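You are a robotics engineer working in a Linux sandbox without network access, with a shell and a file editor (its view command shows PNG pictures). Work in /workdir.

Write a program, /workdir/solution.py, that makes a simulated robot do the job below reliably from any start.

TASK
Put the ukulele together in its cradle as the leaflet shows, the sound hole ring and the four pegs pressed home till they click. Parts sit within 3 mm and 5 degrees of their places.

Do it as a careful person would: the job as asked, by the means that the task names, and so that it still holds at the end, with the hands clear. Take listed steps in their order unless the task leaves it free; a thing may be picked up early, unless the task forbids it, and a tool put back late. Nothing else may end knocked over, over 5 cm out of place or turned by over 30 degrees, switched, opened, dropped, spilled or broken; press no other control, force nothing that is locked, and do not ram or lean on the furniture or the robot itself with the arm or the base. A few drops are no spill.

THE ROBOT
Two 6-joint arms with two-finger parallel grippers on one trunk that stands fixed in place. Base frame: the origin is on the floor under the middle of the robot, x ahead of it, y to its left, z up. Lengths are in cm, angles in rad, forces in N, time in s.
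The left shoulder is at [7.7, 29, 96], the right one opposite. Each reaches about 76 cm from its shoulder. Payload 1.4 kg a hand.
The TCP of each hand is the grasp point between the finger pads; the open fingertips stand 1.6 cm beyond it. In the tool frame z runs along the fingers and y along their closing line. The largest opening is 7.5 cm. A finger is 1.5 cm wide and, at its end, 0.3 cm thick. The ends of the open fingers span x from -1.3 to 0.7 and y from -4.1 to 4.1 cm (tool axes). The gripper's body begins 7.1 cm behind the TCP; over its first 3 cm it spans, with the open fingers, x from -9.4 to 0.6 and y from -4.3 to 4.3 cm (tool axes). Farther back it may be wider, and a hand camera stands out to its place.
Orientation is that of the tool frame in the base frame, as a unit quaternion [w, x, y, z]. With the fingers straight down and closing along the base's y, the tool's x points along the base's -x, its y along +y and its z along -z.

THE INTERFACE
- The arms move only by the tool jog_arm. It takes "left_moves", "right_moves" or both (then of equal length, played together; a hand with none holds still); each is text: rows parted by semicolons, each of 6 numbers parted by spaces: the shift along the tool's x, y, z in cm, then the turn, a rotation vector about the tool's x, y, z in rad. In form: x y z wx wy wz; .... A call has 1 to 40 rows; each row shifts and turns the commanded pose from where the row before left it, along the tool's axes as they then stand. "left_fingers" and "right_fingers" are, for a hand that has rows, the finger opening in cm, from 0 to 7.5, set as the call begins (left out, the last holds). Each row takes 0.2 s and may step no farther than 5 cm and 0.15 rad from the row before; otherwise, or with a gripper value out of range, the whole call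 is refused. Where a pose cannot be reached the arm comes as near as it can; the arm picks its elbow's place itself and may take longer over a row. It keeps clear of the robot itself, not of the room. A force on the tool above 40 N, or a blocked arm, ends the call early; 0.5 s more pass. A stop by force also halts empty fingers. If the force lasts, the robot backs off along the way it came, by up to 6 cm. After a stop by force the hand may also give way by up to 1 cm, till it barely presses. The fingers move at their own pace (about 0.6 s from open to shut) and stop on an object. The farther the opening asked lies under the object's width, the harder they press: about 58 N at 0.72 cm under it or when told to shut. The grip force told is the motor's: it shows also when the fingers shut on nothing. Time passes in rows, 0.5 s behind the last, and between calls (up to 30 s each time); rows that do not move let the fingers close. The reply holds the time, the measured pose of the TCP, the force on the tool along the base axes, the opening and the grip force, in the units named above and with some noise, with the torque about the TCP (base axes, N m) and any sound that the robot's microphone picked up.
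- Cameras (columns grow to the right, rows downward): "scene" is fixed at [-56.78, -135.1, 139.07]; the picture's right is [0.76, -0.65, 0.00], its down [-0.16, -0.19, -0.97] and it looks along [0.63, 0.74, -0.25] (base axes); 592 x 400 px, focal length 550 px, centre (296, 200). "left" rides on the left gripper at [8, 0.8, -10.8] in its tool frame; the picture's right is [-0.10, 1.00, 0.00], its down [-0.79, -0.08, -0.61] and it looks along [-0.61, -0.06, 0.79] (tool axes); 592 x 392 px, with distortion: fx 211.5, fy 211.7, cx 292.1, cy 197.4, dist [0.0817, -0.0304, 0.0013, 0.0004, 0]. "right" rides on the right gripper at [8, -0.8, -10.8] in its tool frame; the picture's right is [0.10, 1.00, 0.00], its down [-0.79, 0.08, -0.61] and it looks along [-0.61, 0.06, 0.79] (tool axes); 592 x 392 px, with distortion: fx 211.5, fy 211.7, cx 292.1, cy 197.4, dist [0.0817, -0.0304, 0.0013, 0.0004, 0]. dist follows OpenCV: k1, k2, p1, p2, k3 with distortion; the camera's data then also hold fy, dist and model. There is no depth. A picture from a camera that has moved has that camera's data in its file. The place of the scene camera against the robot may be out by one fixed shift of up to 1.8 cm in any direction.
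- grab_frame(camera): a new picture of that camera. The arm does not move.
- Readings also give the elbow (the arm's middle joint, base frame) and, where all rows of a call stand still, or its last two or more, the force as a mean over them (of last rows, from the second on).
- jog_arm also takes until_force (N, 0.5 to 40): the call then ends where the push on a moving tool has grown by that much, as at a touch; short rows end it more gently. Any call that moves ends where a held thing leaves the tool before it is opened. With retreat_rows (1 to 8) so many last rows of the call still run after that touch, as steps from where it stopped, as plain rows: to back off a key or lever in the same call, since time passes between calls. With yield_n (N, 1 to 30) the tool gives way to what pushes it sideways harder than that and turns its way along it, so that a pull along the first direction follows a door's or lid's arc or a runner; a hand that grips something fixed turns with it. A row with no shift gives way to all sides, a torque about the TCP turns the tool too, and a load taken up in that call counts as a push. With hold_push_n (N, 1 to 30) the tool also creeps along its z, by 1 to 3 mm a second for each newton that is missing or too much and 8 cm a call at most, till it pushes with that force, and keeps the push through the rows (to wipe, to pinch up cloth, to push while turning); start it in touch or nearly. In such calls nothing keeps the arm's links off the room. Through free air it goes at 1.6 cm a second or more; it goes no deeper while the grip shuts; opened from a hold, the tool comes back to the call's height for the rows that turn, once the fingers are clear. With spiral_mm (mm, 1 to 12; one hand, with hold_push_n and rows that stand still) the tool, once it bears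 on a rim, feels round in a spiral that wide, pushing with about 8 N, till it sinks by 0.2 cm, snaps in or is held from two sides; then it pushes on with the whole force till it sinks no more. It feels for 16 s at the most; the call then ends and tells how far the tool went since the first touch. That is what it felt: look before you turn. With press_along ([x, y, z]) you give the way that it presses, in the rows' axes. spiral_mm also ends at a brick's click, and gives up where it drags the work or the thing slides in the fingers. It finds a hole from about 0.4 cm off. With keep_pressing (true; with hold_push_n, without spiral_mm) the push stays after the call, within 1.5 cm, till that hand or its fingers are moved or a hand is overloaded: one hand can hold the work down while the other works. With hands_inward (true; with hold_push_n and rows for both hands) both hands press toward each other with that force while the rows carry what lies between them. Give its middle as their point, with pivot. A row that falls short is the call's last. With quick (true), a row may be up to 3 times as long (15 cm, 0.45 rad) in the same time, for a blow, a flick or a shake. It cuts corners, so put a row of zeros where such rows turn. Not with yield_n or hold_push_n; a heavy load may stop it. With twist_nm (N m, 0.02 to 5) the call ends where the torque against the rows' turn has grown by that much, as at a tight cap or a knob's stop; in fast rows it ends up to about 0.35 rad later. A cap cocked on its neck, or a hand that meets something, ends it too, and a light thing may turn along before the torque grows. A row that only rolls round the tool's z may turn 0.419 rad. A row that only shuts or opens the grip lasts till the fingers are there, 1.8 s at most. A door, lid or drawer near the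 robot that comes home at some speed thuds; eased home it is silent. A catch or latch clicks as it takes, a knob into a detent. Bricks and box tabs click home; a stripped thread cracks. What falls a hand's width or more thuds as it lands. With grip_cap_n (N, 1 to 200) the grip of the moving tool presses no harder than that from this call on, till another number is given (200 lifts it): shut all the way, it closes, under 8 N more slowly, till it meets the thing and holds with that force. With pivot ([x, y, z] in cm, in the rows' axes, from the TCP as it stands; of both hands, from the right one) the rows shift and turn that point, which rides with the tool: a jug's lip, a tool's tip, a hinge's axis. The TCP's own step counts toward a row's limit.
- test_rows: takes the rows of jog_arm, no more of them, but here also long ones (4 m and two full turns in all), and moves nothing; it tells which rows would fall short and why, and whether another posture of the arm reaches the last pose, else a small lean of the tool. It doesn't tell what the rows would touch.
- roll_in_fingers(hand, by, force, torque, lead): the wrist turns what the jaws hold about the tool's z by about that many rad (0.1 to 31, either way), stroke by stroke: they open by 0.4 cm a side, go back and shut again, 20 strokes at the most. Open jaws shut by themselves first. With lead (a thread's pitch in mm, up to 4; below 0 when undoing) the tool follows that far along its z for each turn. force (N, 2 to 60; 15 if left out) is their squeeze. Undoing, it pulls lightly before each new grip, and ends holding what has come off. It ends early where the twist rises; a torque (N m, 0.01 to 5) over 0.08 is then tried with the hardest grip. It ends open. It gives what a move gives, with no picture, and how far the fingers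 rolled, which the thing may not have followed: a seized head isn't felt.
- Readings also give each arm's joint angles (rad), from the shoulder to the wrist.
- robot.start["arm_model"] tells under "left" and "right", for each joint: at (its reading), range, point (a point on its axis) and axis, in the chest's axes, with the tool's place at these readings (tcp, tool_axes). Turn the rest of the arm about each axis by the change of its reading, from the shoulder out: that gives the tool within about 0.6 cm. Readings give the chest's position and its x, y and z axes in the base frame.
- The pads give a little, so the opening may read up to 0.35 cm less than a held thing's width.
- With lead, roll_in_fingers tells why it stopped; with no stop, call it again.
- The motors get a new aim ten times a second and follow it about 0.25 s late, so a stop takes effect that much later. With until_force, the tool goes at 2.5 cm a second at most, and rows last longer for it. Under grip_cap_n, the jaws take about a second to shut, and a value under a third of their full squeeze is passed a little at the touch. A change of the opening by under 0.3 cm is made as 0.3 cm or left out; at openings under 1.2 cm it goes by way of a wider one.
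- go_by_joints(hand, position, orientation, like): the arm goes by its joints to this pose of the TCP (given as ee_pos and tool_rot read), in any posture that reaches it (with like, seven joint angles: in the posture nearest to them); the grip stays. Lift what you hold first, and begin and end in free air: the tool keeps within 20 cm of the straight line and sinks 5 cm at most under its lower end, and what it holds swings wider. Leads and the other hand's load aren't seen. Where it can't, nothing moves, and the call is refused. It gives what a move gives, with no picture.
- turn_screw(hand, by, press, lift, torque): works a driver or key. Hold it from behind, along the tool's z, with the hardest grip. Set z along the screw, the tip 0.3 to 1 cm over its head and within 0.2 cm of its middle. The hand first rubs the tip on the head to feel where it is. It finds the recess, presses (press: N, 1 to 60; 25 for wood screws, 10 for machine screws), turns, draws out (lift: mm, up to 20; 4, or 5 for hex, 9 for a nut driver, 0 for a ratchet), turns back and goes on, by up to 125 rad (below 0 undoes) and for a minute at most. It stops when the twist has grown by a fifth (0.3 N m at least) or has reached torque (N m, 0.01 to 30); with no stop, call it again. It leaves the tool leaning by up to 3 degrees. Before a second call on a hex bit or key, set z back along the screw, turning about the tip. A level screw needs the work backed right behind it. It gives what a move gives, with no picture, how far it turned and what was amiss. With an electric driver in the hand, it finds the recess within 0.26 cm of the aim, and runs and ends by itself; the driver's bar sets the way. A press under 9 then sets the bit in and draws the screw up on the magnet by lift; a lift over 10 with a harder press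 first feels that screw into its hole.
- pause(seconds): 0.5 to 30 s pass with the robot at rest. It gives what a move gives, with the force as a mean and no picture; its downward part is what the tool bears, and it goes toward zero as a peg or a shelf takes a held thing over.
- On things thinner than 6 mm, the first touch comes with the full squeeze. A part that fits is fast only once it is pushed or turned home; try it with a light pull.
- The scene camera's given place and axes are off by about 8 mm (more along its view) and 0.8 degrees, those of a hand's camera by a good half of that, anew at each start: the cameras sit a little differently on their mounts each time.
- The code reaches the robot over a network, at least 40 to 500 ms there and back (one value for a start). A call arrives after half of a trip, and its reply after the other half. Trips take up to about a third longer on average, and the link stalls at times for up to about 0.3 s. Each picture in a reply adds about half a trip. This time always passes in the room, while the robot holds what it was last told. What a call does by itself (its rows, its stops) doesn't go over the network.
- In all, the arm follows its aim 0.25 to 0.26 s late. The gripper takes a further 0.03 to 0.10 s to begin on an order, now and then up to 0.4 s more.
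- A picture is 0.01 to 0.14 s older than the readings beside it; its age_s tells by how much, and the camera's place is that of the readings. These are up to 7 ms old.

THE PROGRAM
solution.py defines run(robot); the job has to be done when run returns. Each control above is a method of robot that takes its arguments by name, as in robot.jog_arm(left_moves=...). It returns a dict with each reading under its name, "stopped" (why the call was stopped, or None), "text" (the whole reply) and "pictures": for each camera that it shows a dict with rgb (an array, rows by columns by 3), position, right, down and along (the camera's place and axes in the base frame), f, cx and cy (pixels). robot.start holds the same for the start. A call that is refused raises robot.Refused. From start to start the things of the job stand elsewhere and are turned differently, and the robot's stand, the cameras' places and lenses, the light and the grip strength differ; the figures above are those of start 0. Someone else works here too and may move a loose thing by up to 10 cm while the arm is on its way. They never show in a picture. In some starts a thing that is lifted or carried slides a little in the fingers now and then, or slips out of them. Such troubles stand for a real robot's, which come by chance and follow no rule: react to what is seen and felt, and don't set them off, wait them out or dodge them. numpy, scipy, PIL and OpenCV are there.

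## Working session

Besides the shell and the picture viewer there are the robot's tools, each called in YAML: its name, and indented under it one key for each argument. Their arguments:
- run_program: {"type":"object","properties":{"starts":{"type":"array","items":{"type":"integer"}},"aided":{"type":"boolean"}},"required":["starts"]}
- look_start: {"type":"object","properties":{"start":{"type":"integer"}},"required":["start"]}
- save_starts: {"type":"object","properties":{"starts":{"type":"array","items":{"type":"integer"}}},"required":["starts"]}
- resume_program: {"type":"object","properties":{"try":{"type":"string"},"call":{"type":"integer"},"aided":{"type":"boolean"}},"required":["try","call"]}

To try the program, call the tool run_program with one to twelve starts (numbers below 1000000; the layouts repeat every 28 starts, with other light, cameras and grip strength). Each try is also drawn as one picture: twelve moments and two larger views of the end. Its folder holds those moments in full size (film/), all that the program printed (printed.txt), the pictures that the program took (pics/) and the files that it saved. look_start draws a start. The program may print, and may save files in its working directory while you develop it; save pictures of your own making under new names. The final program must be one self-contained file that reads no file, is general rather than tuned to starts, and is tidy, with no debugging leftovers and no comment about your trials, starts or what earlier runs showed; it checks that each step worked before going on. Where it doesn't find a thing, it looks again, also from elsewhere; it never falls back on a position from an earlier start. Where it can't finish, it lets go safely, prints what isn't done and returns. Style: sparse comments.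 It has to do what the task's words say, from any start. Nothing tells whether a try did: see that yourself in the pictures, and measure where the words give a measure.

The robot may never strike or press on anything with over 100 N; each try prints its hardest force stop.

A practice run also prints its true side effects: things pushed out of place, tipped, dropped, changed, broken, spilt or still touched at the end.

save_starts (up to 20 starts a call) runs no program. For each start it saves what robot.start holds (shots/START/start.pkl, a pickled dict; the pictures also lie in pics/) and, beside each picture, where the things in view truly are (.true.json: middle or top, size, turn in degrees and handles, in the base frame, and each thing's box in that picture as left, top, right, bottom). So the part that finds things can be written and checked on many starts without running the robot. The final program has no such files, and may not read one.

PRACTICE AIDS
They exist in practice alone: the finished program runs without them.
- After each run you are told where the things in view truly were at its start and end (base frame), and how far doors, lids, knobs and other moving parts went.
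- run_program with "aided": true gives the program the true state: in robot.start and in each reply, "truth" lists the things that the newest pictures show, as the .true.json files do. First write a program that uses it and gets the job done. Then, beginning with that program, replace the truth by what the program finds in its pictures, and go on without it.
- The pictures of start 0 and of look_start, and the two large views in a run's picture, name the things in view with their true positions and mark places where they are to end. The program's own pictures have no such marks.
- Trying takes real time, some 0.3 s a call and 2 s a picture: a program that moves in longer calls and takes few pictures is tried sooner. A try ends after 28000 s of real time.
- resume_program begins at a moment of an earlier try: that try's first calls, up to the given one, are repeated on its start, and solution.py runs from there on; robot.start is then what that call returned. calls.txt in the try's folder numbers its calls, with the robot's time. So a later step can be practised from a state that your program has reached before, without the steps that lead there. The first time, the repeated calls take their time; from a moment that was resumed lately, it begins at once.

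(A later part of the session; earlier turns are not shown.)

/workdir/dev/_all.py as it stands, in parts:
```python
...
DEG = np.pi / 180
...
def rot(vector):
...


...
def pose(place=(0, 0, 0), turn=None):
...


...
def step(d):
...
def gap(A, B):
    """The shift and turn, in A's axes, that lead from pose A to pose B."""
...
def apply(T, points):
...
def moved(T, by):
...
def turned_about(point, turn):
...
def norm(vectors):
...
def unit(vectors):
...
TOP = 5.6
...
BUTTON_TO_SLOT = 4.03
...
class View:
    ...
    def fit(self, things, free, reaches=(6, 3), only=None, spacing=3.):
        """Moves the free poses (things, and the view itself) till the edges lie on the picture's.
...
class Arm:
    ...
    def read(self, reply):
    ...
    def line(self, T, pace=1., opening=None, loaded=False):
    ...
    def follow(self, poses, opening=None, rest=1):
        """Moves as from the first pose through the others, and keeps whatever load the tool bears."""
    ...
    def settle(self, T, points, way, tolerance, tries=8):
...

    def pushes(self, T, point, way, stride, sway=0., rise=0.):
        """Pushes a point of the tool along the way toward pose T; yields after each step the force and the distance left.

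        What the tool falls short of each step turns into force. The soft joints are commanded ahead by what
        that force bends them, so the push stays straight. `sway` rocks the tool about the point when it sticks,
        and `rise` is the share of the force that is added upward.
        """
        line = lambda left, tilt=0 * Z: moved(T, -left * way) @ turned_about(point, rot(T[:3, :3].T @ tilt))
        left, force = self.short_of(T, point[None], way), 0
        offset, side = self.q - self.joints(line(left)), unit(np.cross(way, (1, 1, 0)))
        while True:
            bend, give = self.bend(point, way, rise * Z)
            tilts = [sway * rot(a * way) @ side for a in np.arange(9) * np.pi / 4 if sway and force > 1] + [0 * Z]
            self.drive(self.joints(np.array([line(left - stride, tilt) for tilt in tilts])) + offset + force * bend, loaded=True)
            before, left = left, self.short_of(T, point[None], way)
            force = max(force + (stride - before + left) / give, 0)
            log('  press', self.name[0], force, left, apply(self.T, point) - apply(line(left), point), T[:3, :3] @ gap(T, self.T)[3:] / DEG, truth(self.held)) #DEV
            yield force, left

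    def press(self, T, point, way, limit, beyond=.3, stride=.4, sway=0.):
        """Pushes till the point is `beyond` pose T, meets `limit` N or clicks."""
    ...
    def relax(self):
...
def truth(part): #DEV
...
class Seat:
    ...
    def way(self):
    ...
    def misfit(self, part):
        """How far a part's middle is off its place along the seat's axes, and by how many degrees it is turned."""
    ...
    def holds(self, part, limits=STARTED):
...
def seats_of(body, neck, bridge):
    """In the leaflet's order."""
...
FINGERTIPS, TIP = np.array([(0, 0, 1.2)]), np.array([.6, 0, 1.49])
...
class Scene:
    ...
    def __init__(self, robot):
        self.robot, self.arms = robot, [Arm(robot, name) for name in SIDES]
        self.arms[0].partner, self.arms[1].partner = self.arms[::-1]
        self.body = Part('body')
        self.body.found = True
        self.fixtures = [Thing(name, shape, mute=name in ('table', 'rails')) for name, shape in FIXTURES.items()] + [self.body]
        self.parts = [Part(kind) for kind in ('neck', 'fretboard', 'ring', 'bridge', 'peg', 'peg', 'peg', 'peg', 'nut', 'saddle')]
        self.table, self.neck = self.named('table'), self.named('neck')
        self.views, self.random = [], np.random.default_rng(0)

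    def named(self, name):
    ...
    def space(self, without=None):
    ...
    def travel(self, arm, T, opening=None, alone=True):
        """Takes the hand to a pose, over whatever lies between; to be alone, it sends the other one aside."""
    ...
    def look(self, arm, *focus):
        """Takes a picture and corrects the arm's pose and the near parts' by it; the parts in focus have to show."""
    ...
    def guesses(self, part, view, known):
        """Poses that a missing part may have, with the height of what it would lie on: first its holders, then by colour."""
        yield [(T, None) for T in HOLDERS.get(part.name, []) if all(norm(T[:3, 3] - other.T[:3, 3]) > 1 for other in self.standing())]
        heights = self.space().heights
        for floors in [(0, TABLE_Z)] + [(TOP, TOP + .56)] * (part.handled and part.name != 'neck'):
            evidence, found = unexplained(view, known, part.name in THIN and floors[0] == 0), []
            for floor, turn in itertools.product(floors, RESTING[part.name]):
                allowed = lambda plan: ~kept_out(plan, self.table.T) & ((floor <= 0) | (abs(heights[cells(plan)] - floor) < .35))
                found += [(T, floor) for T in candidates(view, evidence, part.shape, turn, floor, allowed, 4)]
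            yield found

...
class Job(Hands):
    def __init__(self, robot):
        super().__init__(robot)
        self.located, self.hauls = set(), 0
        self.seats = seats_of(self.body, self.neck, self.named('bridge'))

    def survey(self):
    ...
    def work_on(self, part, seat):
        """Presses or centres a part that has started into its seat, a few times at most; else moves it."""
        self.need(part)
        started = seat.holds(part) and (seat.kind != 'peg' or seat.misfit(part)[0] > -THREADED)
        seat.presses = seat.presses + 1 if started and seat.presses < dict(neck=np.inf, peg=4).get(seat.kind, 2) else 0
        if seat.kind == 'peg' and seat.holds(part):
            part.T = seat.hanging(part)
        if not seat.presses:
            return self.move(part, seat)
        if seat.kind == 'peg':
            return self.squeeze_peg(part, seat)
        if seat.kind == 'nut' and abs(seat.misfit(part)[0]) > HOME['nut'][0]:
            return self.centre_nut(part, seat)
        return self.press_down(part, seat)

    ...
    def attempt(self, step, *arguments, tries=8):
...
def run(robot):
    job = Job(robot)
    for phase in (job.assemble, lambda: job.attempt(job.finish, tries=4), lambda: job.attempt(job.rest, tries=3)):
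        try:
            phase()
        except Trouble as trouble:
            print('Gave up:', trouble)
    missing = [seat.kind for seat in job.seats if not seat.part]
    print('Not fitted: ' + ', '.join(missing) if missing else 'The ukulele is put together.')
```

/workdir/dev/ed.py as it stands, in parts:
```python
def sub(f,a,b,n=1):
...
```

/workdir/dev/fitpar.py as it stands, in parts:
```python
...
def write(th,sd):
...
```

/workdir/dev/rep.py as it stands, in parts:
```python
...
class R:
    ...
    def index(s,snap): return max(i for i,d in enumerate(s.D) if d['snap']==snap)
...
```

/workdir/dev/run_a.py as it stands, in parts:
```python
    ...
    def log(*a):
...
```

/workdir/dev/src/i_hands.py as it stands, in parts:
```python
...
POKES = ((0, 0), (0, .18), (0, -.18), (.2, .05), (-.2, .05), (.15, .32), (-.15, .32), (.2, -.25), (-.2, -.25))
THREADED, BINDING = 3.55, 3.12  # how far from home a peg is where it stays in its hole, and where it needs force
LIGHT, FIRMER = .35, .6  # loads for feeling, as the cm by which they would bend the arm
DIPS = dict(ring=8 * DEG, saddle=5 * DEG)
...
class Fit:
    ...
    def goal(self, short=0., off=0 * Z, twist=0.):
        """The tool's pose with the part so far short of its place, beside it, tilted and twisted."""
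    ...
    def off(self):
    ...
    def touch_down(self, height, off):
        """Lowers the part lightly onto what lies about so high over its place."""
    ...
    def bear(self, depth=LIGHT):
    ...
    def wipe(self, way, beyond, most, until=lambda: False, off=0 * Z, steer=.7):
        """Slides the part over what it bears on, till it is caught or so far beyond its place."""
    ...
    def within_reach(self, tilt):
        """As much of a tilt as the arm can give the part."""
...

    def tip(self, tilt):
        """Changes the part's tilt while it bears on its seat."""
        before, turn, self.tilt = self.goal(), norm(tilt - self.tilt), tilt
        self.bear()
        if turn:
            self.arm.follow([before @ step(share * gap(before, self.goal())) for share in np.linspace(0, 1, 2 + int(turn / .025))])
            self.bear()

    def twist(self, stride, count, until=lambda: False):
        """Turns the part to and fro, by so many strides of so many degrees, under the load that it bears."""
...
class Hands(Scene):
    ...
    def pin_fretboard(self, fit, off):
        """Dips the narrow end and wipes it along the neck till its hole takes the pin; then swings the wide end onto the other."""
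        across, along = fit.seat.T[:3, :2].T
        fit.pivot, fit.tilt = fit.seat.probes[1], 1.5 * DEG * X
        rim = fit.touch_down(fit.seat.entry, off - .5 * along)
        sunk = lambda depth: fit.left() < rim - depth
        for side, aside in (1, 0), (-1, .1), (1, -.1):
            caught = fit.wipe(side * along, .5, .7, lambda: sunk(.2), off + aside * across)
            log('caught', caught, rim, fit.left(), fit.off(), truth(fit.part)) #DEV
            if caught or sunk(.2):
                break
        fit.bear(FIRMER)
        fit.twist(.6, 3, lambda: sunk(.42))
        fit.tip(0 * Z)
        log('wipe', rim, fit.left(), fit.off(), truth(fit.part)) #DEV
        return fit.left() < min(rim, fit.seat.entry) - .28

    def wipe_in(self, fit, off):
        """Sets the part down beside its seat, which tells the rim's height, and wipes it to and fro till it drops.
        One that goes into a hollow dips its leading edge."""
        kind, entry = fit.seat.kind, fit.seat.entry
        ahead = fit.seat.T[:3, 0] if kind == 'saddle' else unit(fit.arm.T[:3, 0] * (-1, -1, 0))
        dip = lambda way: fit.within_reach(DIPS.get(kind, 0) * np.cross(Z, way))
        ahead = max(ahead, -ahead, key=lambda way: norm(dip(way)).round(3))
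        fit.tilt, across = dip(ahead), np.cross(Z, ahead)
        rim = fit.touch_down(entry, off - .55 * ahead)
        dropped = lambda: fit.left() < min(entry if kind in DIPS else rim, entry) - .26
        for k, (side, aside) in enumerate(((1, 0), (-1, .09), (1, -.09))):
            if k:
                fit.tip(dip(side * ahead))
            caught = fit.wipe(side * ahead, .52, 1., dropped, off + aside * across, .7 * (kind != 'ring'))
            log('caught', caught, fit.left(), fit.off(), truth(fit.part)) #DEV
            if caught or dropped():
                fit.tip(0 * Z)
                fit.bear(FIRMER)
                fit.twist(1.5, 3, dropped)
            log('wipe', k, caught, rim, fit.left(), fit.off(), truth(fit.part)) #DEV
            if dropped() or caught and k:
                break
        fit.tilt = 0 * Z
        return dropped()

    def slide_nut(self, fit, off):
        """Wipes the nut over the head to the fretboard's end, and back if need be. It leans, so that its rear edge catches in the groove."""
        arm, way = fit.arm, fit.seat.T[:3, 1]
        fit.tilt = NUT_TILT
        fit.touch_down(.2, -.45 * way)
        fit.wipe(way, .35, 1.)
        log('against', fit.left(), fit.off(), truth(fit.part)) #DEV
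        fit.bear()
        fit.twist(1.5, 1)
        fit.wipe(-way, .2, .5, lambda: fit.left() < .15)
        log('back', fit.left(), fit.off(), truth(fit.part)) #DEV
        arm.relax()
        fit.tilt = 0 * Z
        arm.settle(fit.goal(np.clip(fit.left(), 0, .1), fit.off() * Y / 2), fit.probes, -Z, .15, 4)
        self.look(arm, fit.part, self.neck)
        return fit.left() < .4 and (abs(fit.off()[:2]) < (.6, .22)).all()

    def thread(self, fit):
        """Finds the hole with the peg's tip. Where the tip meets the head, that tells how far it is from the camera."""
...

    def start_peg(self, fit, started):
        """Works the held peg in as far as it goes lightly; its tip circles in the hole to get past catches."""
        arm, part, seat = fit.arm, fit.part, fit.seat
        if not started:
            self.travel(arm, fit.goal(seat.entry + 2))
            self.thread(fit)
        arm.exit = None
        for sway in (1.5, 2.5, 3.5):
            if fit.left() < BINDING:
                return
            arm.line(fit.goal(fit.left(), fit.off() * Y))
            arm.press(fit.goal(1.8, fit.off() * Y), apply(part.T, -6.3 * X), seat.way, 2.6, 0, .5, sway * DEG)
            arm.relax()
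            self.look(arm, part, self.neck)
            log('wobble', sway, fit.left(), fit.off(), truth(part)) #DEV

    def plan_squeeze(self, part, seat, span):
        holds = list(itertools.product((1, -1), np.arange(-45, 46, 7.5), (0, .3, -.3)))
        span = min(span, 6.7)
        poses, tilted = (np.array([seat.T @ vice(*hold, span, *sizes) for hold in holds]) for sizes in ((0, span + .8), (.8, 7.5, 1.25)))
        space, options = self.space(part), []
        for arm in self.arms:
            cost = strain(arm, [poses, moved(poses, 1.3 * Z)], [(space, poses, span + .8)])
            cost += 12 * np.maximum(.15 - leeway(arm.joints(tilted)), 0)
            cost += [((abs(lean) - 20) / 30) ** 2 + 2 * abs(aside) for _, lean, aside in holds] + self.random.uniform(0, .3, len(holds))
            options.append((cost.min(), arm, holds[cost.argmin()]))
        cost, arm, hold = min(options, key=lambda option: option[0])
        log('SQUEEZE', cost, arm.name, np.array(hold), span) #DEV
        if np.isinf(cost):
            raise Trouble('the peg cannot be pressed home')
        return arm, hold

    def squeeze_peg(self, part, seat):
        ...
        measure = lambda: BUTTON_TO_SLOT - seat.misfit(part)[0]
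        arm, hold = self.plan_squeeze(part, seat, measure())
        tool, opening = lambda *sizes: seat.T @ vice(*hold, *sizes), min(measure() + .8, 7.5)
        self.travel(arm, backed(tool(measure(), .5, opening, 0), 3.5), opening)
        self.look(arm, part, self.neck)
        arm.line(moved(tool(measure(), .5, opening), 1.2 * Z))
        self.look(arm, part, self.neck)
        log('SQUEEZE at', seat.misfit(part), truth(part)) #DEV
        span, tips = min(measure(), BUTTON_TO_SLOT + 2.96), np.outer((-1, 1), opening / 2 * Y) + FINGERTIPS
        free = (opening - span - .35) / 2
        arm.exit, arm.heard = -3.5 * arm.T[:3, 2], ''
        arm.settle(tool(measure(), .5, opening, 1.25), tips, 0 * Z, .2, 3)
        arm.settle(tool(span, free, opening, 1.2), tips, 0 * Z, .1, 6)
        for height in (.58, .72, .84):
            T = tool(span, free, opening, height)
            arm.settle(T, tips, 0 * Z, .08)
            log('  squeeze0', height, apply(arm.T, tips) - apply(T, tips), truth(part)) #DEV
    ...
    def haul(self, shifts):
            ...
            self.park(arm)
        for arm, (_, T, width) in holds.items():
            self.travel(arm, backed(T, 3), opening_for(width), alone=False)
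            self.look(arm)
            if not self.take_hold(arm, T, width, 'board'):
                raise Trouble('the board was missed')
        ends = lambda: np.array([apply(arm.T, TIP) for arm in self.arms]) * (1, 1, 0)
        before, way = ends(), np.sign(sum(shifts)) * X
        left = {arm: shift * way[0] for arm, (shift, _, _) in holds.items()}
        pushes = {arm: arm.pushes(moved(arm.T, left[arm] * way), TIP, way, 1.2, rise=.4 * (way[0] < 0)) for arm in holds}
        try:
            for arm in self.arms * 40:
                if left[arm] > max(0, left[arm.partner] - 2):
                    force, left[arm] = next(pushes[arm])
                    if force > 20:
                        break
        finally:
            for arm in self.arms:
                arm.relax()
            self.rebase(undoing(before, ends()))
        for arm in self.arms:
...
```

```bash
cd /workdir/runs/045_start12; n=$(grep -n 'ROUTE fretboard' log.txt | head -1 | cut -d: -f1); m=$(grep -n 'CHECKPOINT 5' log.txt | cut -d: -f1); sed -n "$n,${m}p" log.txt | grep -v 'settle\|snap\|travel' | cut -c1-190 | tail -n +12 | head -60; cd ../045_start22;  grep 'caught\|^wipe\|against\|^back\|CONFIRM\|^insert' log.txt | cut -c1-200 | head -44
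```

```text
look left 0.76 [ 0.09 -0.11 -0.02  0.29 -0.16 -0.23] body 0.76 166 fretboard 0.72 827 ring 0.78 293
  held [ 0.00 -0.10 -0.01 -0.33 -0.17 -0.02] [-18.26  12.09   3.90] [ 0.05 -0.43] T[30.1, 15.1, 78.7] y-96.0 t0 T[44.6, -24.8, 78.7] y-96.0 t0
look left 0.68 [ 0.25 -0.15 -0.04  0.10  0.85 -0.16] body 0.66 107 neck 0.72 161 fretboard 0.66 841
  held [ 0.01 -0.03 -0.02 -0.09 -0.15  0.12] [ -5.21 -19.06   7.51] [0.26 0.80] T[40.0, -17.2, 82.2] y-95.0 t1 T[44.6, -24.8, 78.7] y-96.0 t0
  refit fretboard 0.66 1.15 1.00
look left 0.85 [ 0.08 -0.13  0.09  0.00 -0.13  0.09] body 0.98 114 neck 0.00 1 fretboard 0.65 863
  held [-0.00 -0.01 -0.00 -0.10 -0.04 -0.05] [  0.02 -19.36   6.75] [-0.63 -0.28] T[45.1, -17.9, 81.5] y-96.0 t1 T[44.6, -24.8, 78.7] y-96.0 t0
  refit fretboard 0.65 0.96 1.00
  adv 0.02 0 0.00 [-0.01  0.13  0.00] [  0.05 -21.52   6.60] [ 0.09  0.19 -0.17] T[45.1, -18.3, 81.8] y-96.0 t1 T[44.6, -24.8, 78.7] y-96.0 t0
  adv 1.15 0 0.00 [-0.01  0.13  0.00] [  0.05 -21.52   6.60] [ 0.09  0.19 -0.17] T[45.1, -18.3, 81.8] y-96.0 t1 T[44.6, -24.8, 78.7] y-96.0 t0
  adv 0.69 0.20 -0.26 [ 0.17 -0.03 -0.00] [  0.23 -21.68   6.14] [-0.19 -0.14  0.09] T[45.2, -18.4, 81.3] y-96.0 t0 T[44.6, -24.8, 78.7] y-96.0 t0
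  adv 0.72 0.20 -0.03 [0.09 0.01 0.00] [  0.15 -21.64   6.17] [-0.05 -0.12  0.15] T[45.2, -18.4, 81.3] y-96.0 t0 T[44.6, -24.8, 78.7] y-96.0 t0
  adv 0.71 0.40 0.17 [0.12 0.01 0.00] [  0.18 -21.63   6.17] [-0.11 -0.05 -0.09] T[45.2, -18.4, 81.3] y-96.0 t0 T[44.6, -24.8, 78.7] y-96.0 t0
  adv 0.70 0.60 0.35 [0.11 0.01 0.00] [  0.17 -21.63   6.15] [-0.18 -0.12 -0.02] T[45.2, -18.4, 81.3] y-96.0 t0 T[44.6, -24.8, 78.7] y-96.0 t0
  wip 0.81 0.04 [ 0.21 -0.00  0.37] [  0.27 -21.46   6.12] [-0.34 -0.33  0.47] T[45.3, -18.3, 81.3] y-96.0 t0 T[44.6, -24.8, 78.7] y-96.0 t0
  wip 0.46 0 [ 0.03 -0.00  0.26] [  0.10 -21.10   6.01] [-0.15  0.15  0.04] T[45.2, -17.9, 81.2] y-96.0 t0 T[44.6, -24.8, 78.7] y-96.0 t0
  wip 0.42 0.11 [ 0.05 -0.00  0.22] [  0.11 -21.07   5.97] [-0.16 -0.12  0.26] T[45.3, -17.9, 81.1] y-96.0 t0 T[44.6, -24.8, 78.7] y-96.0 t0
  wip 0.37 0.21 [ 0.02 -0.00  0.04] [  0.08 -21.02   5.79] [-0.12 -0.13  0.21] T[45.3, -17.9, 80.9] y-96.0 t0 T[44.6, -24.8, 78.7] y-96.0 t0
caught False 0.33 0.04 [0.02 0.13 0.00] T[45.3, -17.9, 80.9] y-96.0 t0 T[44.6, -24.8, 78.7] y-96.0 t0
wipe 0.33 0.07 [-0.02  0.12 -0.00] T[45.3, -17.9, 80.8] y-96.0 t0 T[44.6, -24.8, 78.7] y-96.0 t0
insert fretboard 0 False 0.07 [-0.02  0.12 -0.00] T[45.3, -17.9, 80.8] y-96.0 t0 T[44.6, -24.8, 78.7] y-96.0 t0
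look left 0.65 [ 0.02  0.02  0.02 -0.06  0.01 -0.02] body 0.52 93 neck 0.72 163 fretboard 0.65 840
  held [ 0.02  0.01 -0.01 -0.13  0.03  0.00] [ -5.26 -19.21   7.63] [-0.00  0.30] T[40.0, -17.3, 82.4] y-96.0 t1 T[44.6, -24.8, 78.7] y-96.0 t0
  refit fretboard 0.65 1.14 1.00
look left 0.84 [-0.08  0.08 -0.11 -0.13 -0.11  0.07] body 0.98 123 neck 0.57 7 fretboard 0.65 866
  held [-0.00  0.00 -0.02 -0.09 -0.04 -0.06] [  0.05 -19.28   6.50] [-0.22 -0.04] T[45.2, -17.9, 81.3] y-96.0 t1 T[44.6, -24.8, 78.7] y-96.0 t0
  refit fretboard 0.65 0.98 1.00
  adv -0.29 0 0.00 [0.00 0.05 0.00] [  0.10 -21.61   6.27] [-0.05  0.01 -0.07] T[45.0, -18.3, 81.3] y-96.0 t1 T[44.6, -24.8, 78.7] y-96.0 t0
  adv 0.83 0 0.00 [0.00 0.05 0.00] [  0.10 -21.61   6.27] [-0.05  0.01 -0.07] T[45.0, -18.3, 81.3] y-96.0 t1 T[44.6, -24.8, 78.7] y-96.0 t0
  adv 0.77 0.20 0.14 [-0.09  0.10  0.00] [  0.00 -21.56   6.21] [ 0.03 -0.07  0.22] T[45.0, -18.3, 81.3] y-96.0 t0 T[44.6, -24.8, 78.7] y-96.0 t0
  adv 0.74 0.40 0.30 [0.02 0.02 0.00] [  0.11 -21.64   6.18] [-0.23 -0.22 -0.13] T[45.1, -18.4, 81.3] y-96.0 t0 T[44.6, -24.8, 78.7] y-96.0 t0
  adv 0.71 0.60 0.48 [ 0.07 -0.01 -0.00] [  0.16 -21.67   6.15] [-0.02  0.01 -0.04] T[45.1, -18.4, 81.3] y-96.0 t0 T[44.6, -24.8, 78.7] y-96.0 t0
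  adv 0.78 0.20 0.75 [ 0.14 -0.10 -0.00] [  0.23 -21.76   6.23] [-0.23 -0.38  0.35] T[45.1, -18.5, 81.3] y-96.0 t0 T[44.6, -24.8, 78.7] y-96.0 t0
  wip 0.93 0.06 [ 0.04 -0.00  0.51] [  0.13 -21.59   6.25] [-0.19 -0.31  0.53] T[45.1, -18.4, 81.3] y-96.0 t0 T[44.6, -24.8, 78.7] y-96.0 t0
  wip 0.67 0 [-0.14 -0.00  0.53] [ -0.05 -21.33   6.27] [ 0.15  0.14 -0.50] T[45.0, -18.1, 81.4] y-96.0 t1 T[44.6, -24.8, 78.7] y-96.0 t0
  wip 0.47 0 [ 0.09 -0.00  0.42] [  0.18 -21.13   6.16] [0.11 0.09 0.19] T[45.2, -17.9, 81.2] y-96.0 t1 T[44.6, -24.8, 78.6] y-96.0 t0
  wip 0.36 0.04 [ 0.12 -0.00  0.11] [  0.21 -21.02   5.85] [-0.12 -0.26  0.06] T[45.3, -17.9, 80.9] y-96.0 t1 T[44.6, -24.8, 78.7] y-96.0 t0
caught False 0.52 0.11 [0.10 0.11 0.00] T[45.3, -17.9, 80.9] y-96.0 t1 T[44.6, -24.8, 78.7] y-96.0 t0
wipe 0.52 0.15 [0.04 0.14 0.00] T[45.3, -17.9, 80.8] y-96.0 t0 T[44.5, -24.8, 78.7] y-96.0 t0
insert fretboard 1 True 0.15 [0.04 0.14 0.00] T[45.3, -17.9, 80.8] y-96.0 t0 T[44.5, -24.8, 78.7] y-96.0 t0
RELEASED fretboard False T[45.3, -17.9, 80.8] y-96.0 t0 T[44.5, -24.8, 78.7] y-96.0 t0
look right 0.86 [ 0.04  0.08 -0.17  0.29  0.06  0.16] body 0.83 187 neck 1.00 169
CONFIRM fretboard 0.96 1573 0.81 0.97 [ 0.29  0.03 -0.96] 13.28 [-0.09  0.16  0.07  0.70] [-0.65 -0.20 -0.14] T[45.3, -17.9, 80.8] y-96.0 t0 T[44.5, -24.8, 78.7] y-96.0 t0
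look right 0.71 [-0.10  0.06 -0.03  0.19  0.46 -0.21] body 0.84 219 neck 0.56 208
CONFIRM fretboard 0.78 997 0.76 1.00 [ 0.88  0.26 -0.41] 14.80 [-0.09  0.16  0.08  1.22] [-0.65  1.03 -0.10] T[45.3, -17.9, 80.8] y-96.0 t0 T[44.5, -24.8, 78.7] y-96.0 t0
CHECKPOINT 5 done 2 call 303 pics 31 t 476
insert neck 0 False 4.48 [ 0.81 -0.05 -0.00] T[48.0, -15.3, 82.7] y-97.0 t3 T[48.0, -15.3, 82.7] y-97.0 t3
insert neck 1 True -0.08 [ 0.14 -0.16 -0.00] T[47.1, -15.3, 78.8] y-97.0 t1 T[47.1, -15.3, 78.8] y-97.0 t1
caught False 0.30 0.30 [-0.14  0.52  0.00] T[47.9, -8.1, 81.3] y-97.0 t1 T[47.1, -15.3, 78.7] y-97.0 t0
caught True 0.30 0.12 [ 0.01 -0.04 -0.00] T[48.0, -8.6, 81.1] y-97.0 t1 T[47.1, -15.4, 78.7] y-97.0 t0
wipe 0.30 -0.02 [0.01 0.10 0.00] T[48.0, -8.5, 80.8] y-97.0 t2 T[47.1, -15.4, 78.7] y-97.0 t0
insert fretboard 0 True -0.02 [0.01 0.10 0.00] T[48.0, -8.5, 80.8] y-97.0 t2 T[47.1, -15.4, 78.7] y-97.0 t0
CONFIRM fretboard 0.97 899 0.61 0.48 [ 0.43  0.33 -0.84] 16.07 [-0.18  0.14 -0.06  1.11] [-0.31 -0.27 -1.03] T[48.0, -8.6, 80.8] y-97.0 t0 T[47.2, -15.4, 78.7] y-97.0 t0
CONFIRM fretboard 0.67 796 1.03 1.00 [ 0.85  0.22 -0.49] 17.71 [-0.24  0.09  0.10  2.44] [-1.05  1.90 -1.13] T[48.0, -8.6, 80.8] y-97.0 t0 T[47.2, -15.4, 78.7] y-97.0 t0
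against 0.29 [0.01 0.30 0.00] T[46.7, -19.2, 81.0] y-97.0 t8 T[47.2, -15.2, 78.6] y-97.0 t0
back 0.28 [ 0.13 -0.32 -0.00] T[46.7, -19.6, 81.0] y-97.0 t7 T[47.2, -15.2, 78.6] y-97.0 t0
insert nut 0 False 0.21 [ 0.22 -0.49 -0.00] T[46.8, -19.5, 81.0] y-97.0 t0 T[47.2, -15.2, 78.6] y-97.0 t0
against 0.11 [0.01 0.05 0.00] T[46.6, -19.2, 81.0] y-97.0 t8 T[47.1, -15.1, 78.6] y-97.0 t0
back 0.05 [ 0.06 -0.16 -0.00] T[46.6, -19.3, 81.0] y-98.0 t7 T[47.1, -15.2, 78.6] y-97.0 t1
insert nut 1 True 0.33 [ 0.35 -0.12 -0.00] T[46.8, -19.1, 81.2] y-97.0 t0 T[47.1, -15.1, 78.6] y-97.0 t0
CONFIRM nut 0.86 65 0.86 0.98 [ 0.16 -0.01 -0.99] 13.36 [ 0.04 -0.14 -0.09  3.65] [-3.11  1.90  0.25] T[46.7, -19.0, 80.8] y-97.0 t0 T[47.1, -15.2, 78.7] y-97.0 t0
CONFIRM lean -0.21
CONFIRM nut 0.98 55 1.01 0.95 [ 0.76  0.22 -0.61] 13.74 [-0.01 -0.05  0.09  2.09] [-0.02  2.03  0.50] T[46.7, -19.0, 80.8] y-97.0 t0 T[47.1, -15.2, 78.7] y-97.0 t0
CONFIRM lean -0.77
caught True 0.68 [-0.04 -0.09  0.00] T[49.8, 7.3, 81.0] y-170.0 t9 T[47.1, -15.2, 78.7] y-97.0 t0
wipe 0 True 0.69 0.39 [-0.10 -0.15  0.00] T[49.9, 7.3, 80.8] y-169.0 t1 T[47.1, -15.2, 78.7] y-97.0 t0
insert ring 0 True 0.39 [-0.10 -0.15  0.00] T[49.9, 7.3, 80.8] y-169.0 t1 T[47.1, -15.2, 78.7] y-97.0 t0
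caught False 0.62 [ 0.51 -0.01 -0.00] T[51.5, 15.8, 81.7] y-97.0 t2 T[47.3, -15.2, 78.7] y-96.0 t0
wipe 0 False 0.69 0.62 [ 0.51 -0.01 -0.00] T[51.5, 15.8, 81.7] y-97.0 t2 T[47.3, -15.2, 78.7] y-96.0 t0
caught False 0.58 [-0.57  0.07  0.00] T[50.5, 16.1, 81.6] y-98.0 t1 T[47.3, -15.2, 78.7] y-96.0 t0
wipe 1 False 0.69 0.58 [-0.57  0.07  0.00] T[50.5, 16.1, 81.6] y-98.0 t1 T[47.3, -15.2, 78.7] y-96.0 t0
caught True 0.15 [ 0.10 -0.07 -0.00] T[51.1, 15.9, 81.1] y-97.0 t1 T[47.3, -15.2, 78.7] y-96.0 t0
wipe 2 True 0.69 -0.03 [-0.00 -0.07 -0.00] T[51.1, 15.9, 81.0] y-98.0 t1 T[47.3, -15.2, 78.7] y-96.0 t0
insert bridge 0 True -0.03 [-0.00 -0.07 -0.00] T[51.1, 15.9, 81.0] y-98.0 t1 T[47.3, -15.2, 78.7] y-96.0 t0
CONFIRM bridge 0.89 255 0.86 1.00 [ 0.41 -0.08 -0.91] 22.55 [0.02 0.02 0.16 4.57] [ 4.11  1.98 -0.06] T[51.1, 15.9, 81.0] y-98.0 t0 T[47.3, -15.2, 78.7] y-96.0 t0
CONFIRM bridge 0.92 268 1.00 1.00 [ 0.86  0.14 -0.49] 14.19 [0.07 0.01 0.00 1.73] [ 1.73 -0.12 -0.09] T[51.1, 15.9, 81.0] y-98.0 t0 T[47.3, -15.2, 78.7] y-96.0 t0
caught True 0.39 [ 0.13  0.02 -0.00] T[51.2, 15.4, 81.7] y83.0 t6 T[47.3, -15.2, 78.7] y-96.0 t0
wipe 0 True 0.39 0.16 [ 0.06  0.02 -0.00] T[51.1, 15.4, 81.5] y82.0 t2 T[47.3, -15.2, 78.7] y-96.0 t0
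insert saddle 0 True 0.16 [ 0.06  0.02 -0.00] T[51.1, 15.4, 81.5] y82.0 t2 T[47.3, -15.2, 78.7] y-96.0 t0
CONFIRM saddle 1.00 58 1.33 0.94 [ 0.47  0.04 -0.88] 15.11 [0.00 0.01 0.10 0.79] [0.05 0.62 0.48] T[51.1, 15.4, 81.4] y83.0 t0 T[47.3, -15.2, 78.7] y-96.0 t0
CONFIRM saddle 0.97 34 1.09 0.84 [ 0.79 -0.13 -0.60] 17.18 [-0.01  0.00  0.13  0.70] [-0.40  0.48  0.30] T[51.1, 15.4, 81.4] y83.0 t0 T[47.3, -15.2, 78.7] y-96.0 t0
insert peg 0 0 2.80 0.13 [ 0.00 -0.01 -0.06] [-2.80  0.03  0.01  1.30] T[42.6, -21.6, 79.7] y-96.0 t88 T[47.7, -15.2, 78.7] y-96.0 t0
insert peg 0 0 2.90 0.18 [ 0.00 -0.01 -0.19] [-2.90  0.06 -0.12  1.50] T[42.0, -25.8, 79.6] y-97.0 t89 T[47.7, -15.3, 78.7] y-96.0 t0
insert peg 0 0 2.88 0.09 [ 0.00 -0.00  0.07] [-2.87 -0.09  0.16  2.05] T[43.9, -26.0, 79.5] y-98.0 t90 T[47.1, -15.3, 78.7] y-98.0 t0
insert peg 0 0 3.15 0.46 [ 0.00 -0.04  0.16] [-3.15 -0.02  0.26  2.05] T[43.9, -26.0, 79.6] y-98.0 t90 T[47.0, -15.3, 78.7] y-98.0 t0
CONFIRM fretboard 0.96 924 0.65 0.36 [ 0.39  0.42 -0.82] 14.15 [-0.14  0.10  0.02  0.64] [-0.55 -0.31 -0.10] T[47.8, -8.5, 80.8] y-98.0 t0 T[46.9, -15.4, 78.7] y-98.0 t0
CONFIRM fretboard 0.83 753 0.97 1.00 [ 0.88  0.14 -0.46] 18.84 [-0.14  0.08  0.06  0.58] [-0.46  0.35 -0.06] T[47.8, -8.5, 80.8] y-98.0 t0 T[46.9, -15.4, 78.7] y-98.0 t0
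CONFIRM nut 0.96 53 0.88 1.00 [ 0.22  0.03 -0.98] 15.50 [0.04 0.00 0.08 2.36] [ 0.95  2.12 -0.40] T[46.4, -19.2, 80.8] y-98.0 t0 T[46.9, -15.4, 78.7] y-98.0 t0
CONFIRM lean -0.25
CONFIRM nut 0.99 31 0.99 0.94 [ 0.90  0.08 -0.44] 15.77 [ 0.04 -0.05  0.04  5.59] [-5.35  1.60 -0.00] T[46.4, -19.2, 80.8] y-98.0 t0 T[46.9, -15.4, 78.7] y-98.0 t0
```

```bash
cd /workdir/dev; export PYTHONPATH=.:$PYTHONPATH; cp -r src src_045; cat > /tmp/e.py <<'E'
from ed import sub, between
def replace(name, start, end, new):
    s = open('src/%s.py' % name).read(); a = s.index(start); b = s.index(end, a)
    open('src/%s.py' % name, 'w').write(s[:a] + new + s[b:])
replace('i_hands', '    def wipe_in(', '    def slide_nut(', '''    def wipe_in(self, fit, off):
        """Sets the part down beside its seat, which tells the rim's height, and wipes it to and fro till it is caught.
        One that goes into a hollow dips its leading edge, and is then levelled under a load that keeps it in."""
        kind, entry = fit.seat.kind, fit.seat.entry
        ahead = fit.seat.T[:3, 0] if kind == 'saddle' else unit(fit.arm.T[:3, 0] * (-1, -1, 0))
        dip = lambda way: fit.within_reach(DIPS.get(kind, 0) * np.cross(Z, way))
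        ahead = max(ahead, -ahead, key=lambda way: norm(dip(way)).round(3))
        rim = min(fit.touch_down(entry, off - .55 * ahead), entry + .22)
        dropped = lambda: fit.left() < rim - (.13 if kind == 'ring' else .28)
        for k, (side, aside) in enumerate(((1, 0), (-1, .09), (1, -.09))):
            fit.tip(dip(side * ahead))
            until = (lambda: False) if kind in DIPS else dropped
            caught = fit.wipe(side * ahead, .55, 1.1, until, off + aside * np.cross(Z, ahead), .7 * (kind != 'ring'))
            log('caught', caught, fit.left(), fit.off(), truth(fit.part)) #DEV
            if caught or dropped():
                fit.tip(0 * Z, FIRM_LOAD if kind in DIPS else FIRMER)
                log('levelled', fit.left(), fit.off(), truth(fit.part)) #DEV
                fit.twist(1.5, 3, lambda: fit.left() < rim - .4)
                fit.bear()
            log('wipe', k, caught, rim, fit.left(), fit.off(), truth(fit.part)) #DEV
            if dropped() or caught and k:
                break
        done, fit.tilt = dropped() and not fit.tilt.any(), 0 * Z
        return done

''')
sub('i_hands', '''    def tip(self, tilt):
        """Changes the part's tilt while it bears on its seat."""
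        before, turn, self.tilt = self.goal(), norm(tilt - self.tilt), tilt
        self.bear()
        if turn:
            self.arm.follow([before @ step(share * gap(before, self.goal())) for share in np.linspace(0, 1, 2 + int(turn / .025))])
            self.bear()
''', '''    def tip(self, tilt, depth=LIGHT):
        """Changes the part's tilt while it bears on its seat."""
        before, turn, self.tilt = self.goal(), norm(tilt - self.tilt), tilt
        self.bear(depth)
        if turn:
            self.arm.follow([before @ step(share * gap(before, self.goal())) for share in np.linspace(0, 1, 2 + int(turn / .025))])
            self.bear(depth)
''')
sub('i_hands', "LIGHT, FIRMER = .35, .6  #", "LIGHT, FIRMER, HEAVY = .35, .6, 1.3  #")
sub('i_hands', "FIRM_LOAD", "HEAVY")
sub('i_hands', "return fit.left() < min(rim, fit.seat.entry) - .28", "return fit.left() < min(rim, fit.seat.entry) - .2")
sub('i_hands', "THREADED, BINDING = 3.55, 3.12  # how far from home a peg is where it stays in its hole, and where it needs force",
 "THREADED, SPANNED, BINDING = 3.55, 3.22, 2.94  # how far from home a peg stays in its hole, fits between the fingers, and needs force")
replace('i_hands', '    def start_peg(', '    def plan_squeeze(', '''    def start_peg(self, fit, started):
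        """Brings the held peg to where it begins to bind; from any deeper it would spring out when let go.
        If it sticks before that, its tip circles in the hole."""
        arm, part, seat = fit.arm, fit.part, fit.seat
        if not started:
            self.travel(arm, fit.goal(seat.entry + 2))
            self.thread(fit)
        arm.exit = None
        for sway in (0, 1.5, 2.5, 3.5):
            if abs(fit.left() - BINDING) < .14 or fit.left() < BINDING - .5:
                return
            if sway and fit.left() > BINDING:
                arm.line(fit.goal(fit.left(), fit.off() * Y))
                arm.press(fit.goal(1.8, fit.off() * Y), apply(part.T, -6.3 * X), seat.way, 2.6, 0, .5, sway * DEG)
                arm.relax()
                self.look(arm, part, self.neck)
            arm.settle(fit.goal(BINDING, fit.off() * Y), fit.probes, 0 * Z, .08, 4)
            self.look(arm, part, self.neck)
            log('wobble', sway, fit.left(), fit.off(), truth(part)) #DEV

''')
sub('i_hands', """        span, tips = min(measure(), BUTTON_TO_SLOT + 2.96),""", """        if measure() > BUTTON_TO_SLOT + SPANNED:
            return None
        span, tips = min(measure(), BUTTON_TO_SLOT + BINDING + .02),""")
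sub('j_job', "seat.misfit(part)[0] > -THREADED", "seat.misfit(part)[0] > -SPANNED")
# hanging pegs
sub('h_scene', """        heights = self.space().heights
        for floors""", """        holes = [seat for seat in self.seats if seat.kind == part.name == 'peg' and part.handled and not seat.part]
        yield [(seat.T @ turned_about(-4.3 * X, rot(-a * DEG * Y)) @ pose(-3.8 * X), TOP) for seat in holes[:1] for a in (14, 26, 38)]
        heights = self.space().heights
        for floors""")
sub('h_scene', "first its holders, then by colour.", "in its holders, hanging from its hole, by colour.")
sub('h_scene', "        self.views, self.random", "        self.seats = seats_of(self.body, self.neck, self.named('bridge'))\n        self.views, self.random")
sub('j_job', "        self.seats = seats_of(self.body, self.neck, self.named('bridge'))\n", "")
# hauling
sub('d_arm', "def pushes(self, T, point, way, stride, sway=0., rise=0.):", "def pushes(self, T, point, way, stride, sway=0., rise=0., swivels=False):")
sub('d_arm', """        and `rise` is the share of the force that is added upward.
""", """        `rise` is the share of the force that is added upward, and a tool that `swivels` turns along with what it holds.
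""")
sub('d_arm', """            force = max(force + (stride - before + left) / give, 0)
""", """            force = max(force + (stride - before + left) / give, 0)
            if swivels:
                T = T @ turned_about(point, rot(.7 * T[2, :3] * (T[2, :3] @ gap(T, self.T)[3:])))
""")
sub('i_hands', """        left = {arm: shift * way[0] for arm, (shift, _, _) in holds.items()}
        pushes = {arm: arm.pushes(moved(arm.T, left[arm] * way), TIP, way, 1.2, rise=.4 * (way[0] < 0)) for arm in holds}
        try:
            for arm in self.arms * 40:
                if left[arm] > max(0, left[arm.partner] - 2):
""", """        whole = {arm: max(shift * way[0], 0) for arm, (shift, _, _) in holds.items()}
        pushes = {arm: arm.pushes(moved(arm.T, whole[arm] * way), TIP, way, 1.2, rise=.4 * (way[0] < 0), swivels=True) for arm in holds}
        left = dict(whole)
        try:
            for arm in self.arms * 40:
                if left[arm] > max(0, (left[arm.partner] - 2) * whole[arm] / (whole[arm.partner] + .1) - .5):
""")
sub('j_job', "job.attempt(job.finish, tries=4)", "job.attempt(job.finish)")
E
python /tmp/e.py; python build.py run_a.py; sed -n '/def haul/,/def rebase/p' src/i_hands.py
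```

```text
    def haul(self, shifts):
        """Slides the board along x with both hands, each by its own shift. The world frame goes with the board."""
        space, holds = self.space(), {}
        for arm in self.arms:
            cost, *holds[arm] = plan_haul(arm, shifts, space)
            log('HAUL', arm.name, holds[arm][0], cost, apply(holds[arm][1], TIP), np.arccos(-holds[arm][1][2, 2]) / DEG) #DEV
            if np.isinf(cost):
                raise Trouble('the board cannot be held')
        for arm in self.arms:
            self.park(arm)
        for arm, (_, T, width) in holds.items():
            self.travel(arm, backed(T, 3), opening_for(width), alone=False)
            self.look(arm)
            if not self.take_hold(arm, T, width, 'board'):
                raise Trouble('the board was missed')
        ends = lambda: np.array([apply(arm.T, TIP) for arm in self.arms]) * (1, 1, 0)
        before, way = ends(), np.sign(sum(shifts)) * X
        whole = {arm: max(shift * way[0], 0) for arm, (shift, _, _) in holds.items()}
        pushes = {arm: arm.pushes(moved(arm.T, whole[arm] * way), TIP, way, 1.2, rise=.4 * (way[0] < 0), swivels=True) for arm in holds}
        left = dict(whole)
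        try:
            for arm in self.arms * 40:
                if left[arm] > max(0, (left[arm.partner] - 2) * whole[arm] / (whole[arm.partner] + .1) - .5):
                    force, left[arm] = next(pushes[arm])
                    if force > 20:
                        break
        finally:
            for arm in self.arms:
                arm.relax()
            self.rebase(undoing(before, ends()))
        for arm in self.arms:
            self.leave(arm)
        for arm in self.arms:
            self.look(arm)
            log('HAULED', self.table.T[:2, 3], rotvec(self.table.T[:3, :3])[2] / DEG, arm.errors[:3], truth(self.body)) #DEV

    def rebase(self, M):
```

```bash
cd /workdir/dev; cat cfg.txt; ls; wc src/*; cat build.py; ls ../runs | tail -5
```

```text
{'all':dict(also=('neck',),troubles=7)}
__pycache__
_all.py
b_shapes_0.bak
ba.py
build.py
cfg.txt
common.py
crop.py
e1.py
e2.py
ed.py
fing.py
fitfing.py
fitpar.py
kin1.py
l.sh
layouts.py
lg.sh
m.jpg
m.png
m2.png
mont.py
ortho.py
ov
pts.py
rep.py
rows.pkl
run_a.py
run_c.py
run_fing.py
run_parts.py
run_rep.py
run_survey.py
s.sh
src
src_036
src_037
src_039
src_040
src_041
src_042
src_044
src_045
src_ctx6
surv.py
sv.pkl
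t1.py
t10.py
t11.py
t12.py
t13.py
t14.py
t15.py
t16.py
t17.py
t18.py
t19.py
t2.py
t20.py
t21.py
t22.py
t23.py
t24.py
t25.py
t26.py
t27.py
t28.py
t29.py
t3.py
t4.py
t5.py
t6.py
t7.py
t8.py
t9.py
tab.py
views.pkl
views2.pkl
viz.py
x1.py
xlib.py
    80    253   1889 src/a_base.py
   270   1599  13068 src/b_shapes.py
   193   1459  10793 src/c_vision.py
   303   2200  16247 src/d_arm.py
   124   1009   7642 src/e_find.py
   196   1547  10837 src/f_parts.py
   226   1743  12500 src/g_space.py
   304   2239  17866 src/h_scene.py
   504   3140  26302 src/i_hands.py
   293   1428  13658 src/j_job.py
  2493  16617 130802 total
import re,glob,sys,types
def source(upto=None,strip=True):
    fs=[f for f in sorted(glob.glob('/workdir/dev/src/*.py')) if upto is None or f.split('/')[-1][0]<=upto]
    s='\n\n'.join(open(f).read() for f in fs)
    return re.sub(r'\bv\((-?[\d.]+)\)',r'\1',s) if strip else s
def module(upto=None):
    m=types.ModuleType('S'); s=source(upto); open('/workdir/dev/_all.py','w').write(s); exec(compile(s,'/workdir/dev/_all.py','exec'),m.__dict__); return m
if __name__=='__main__':
    s=source()
    if '--final' in sys.argv: sys.argv.remove('--final'); s=re.sub(r'\n{4,}','\n\n\n',''.join(l for l in s.splitlines(True) if '#DEV' not in l)).rstrip()+'\n'
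    if len(sys.argv)>1: s+='\n\n'+'\n'.join(open(f).read() for f in sys.argv[1:])
    open('/workdir/solution.py','w').write(s); compile(s,'s','exec')
044_start12
044_start21
045_start12
045_start22
m.jpg
```

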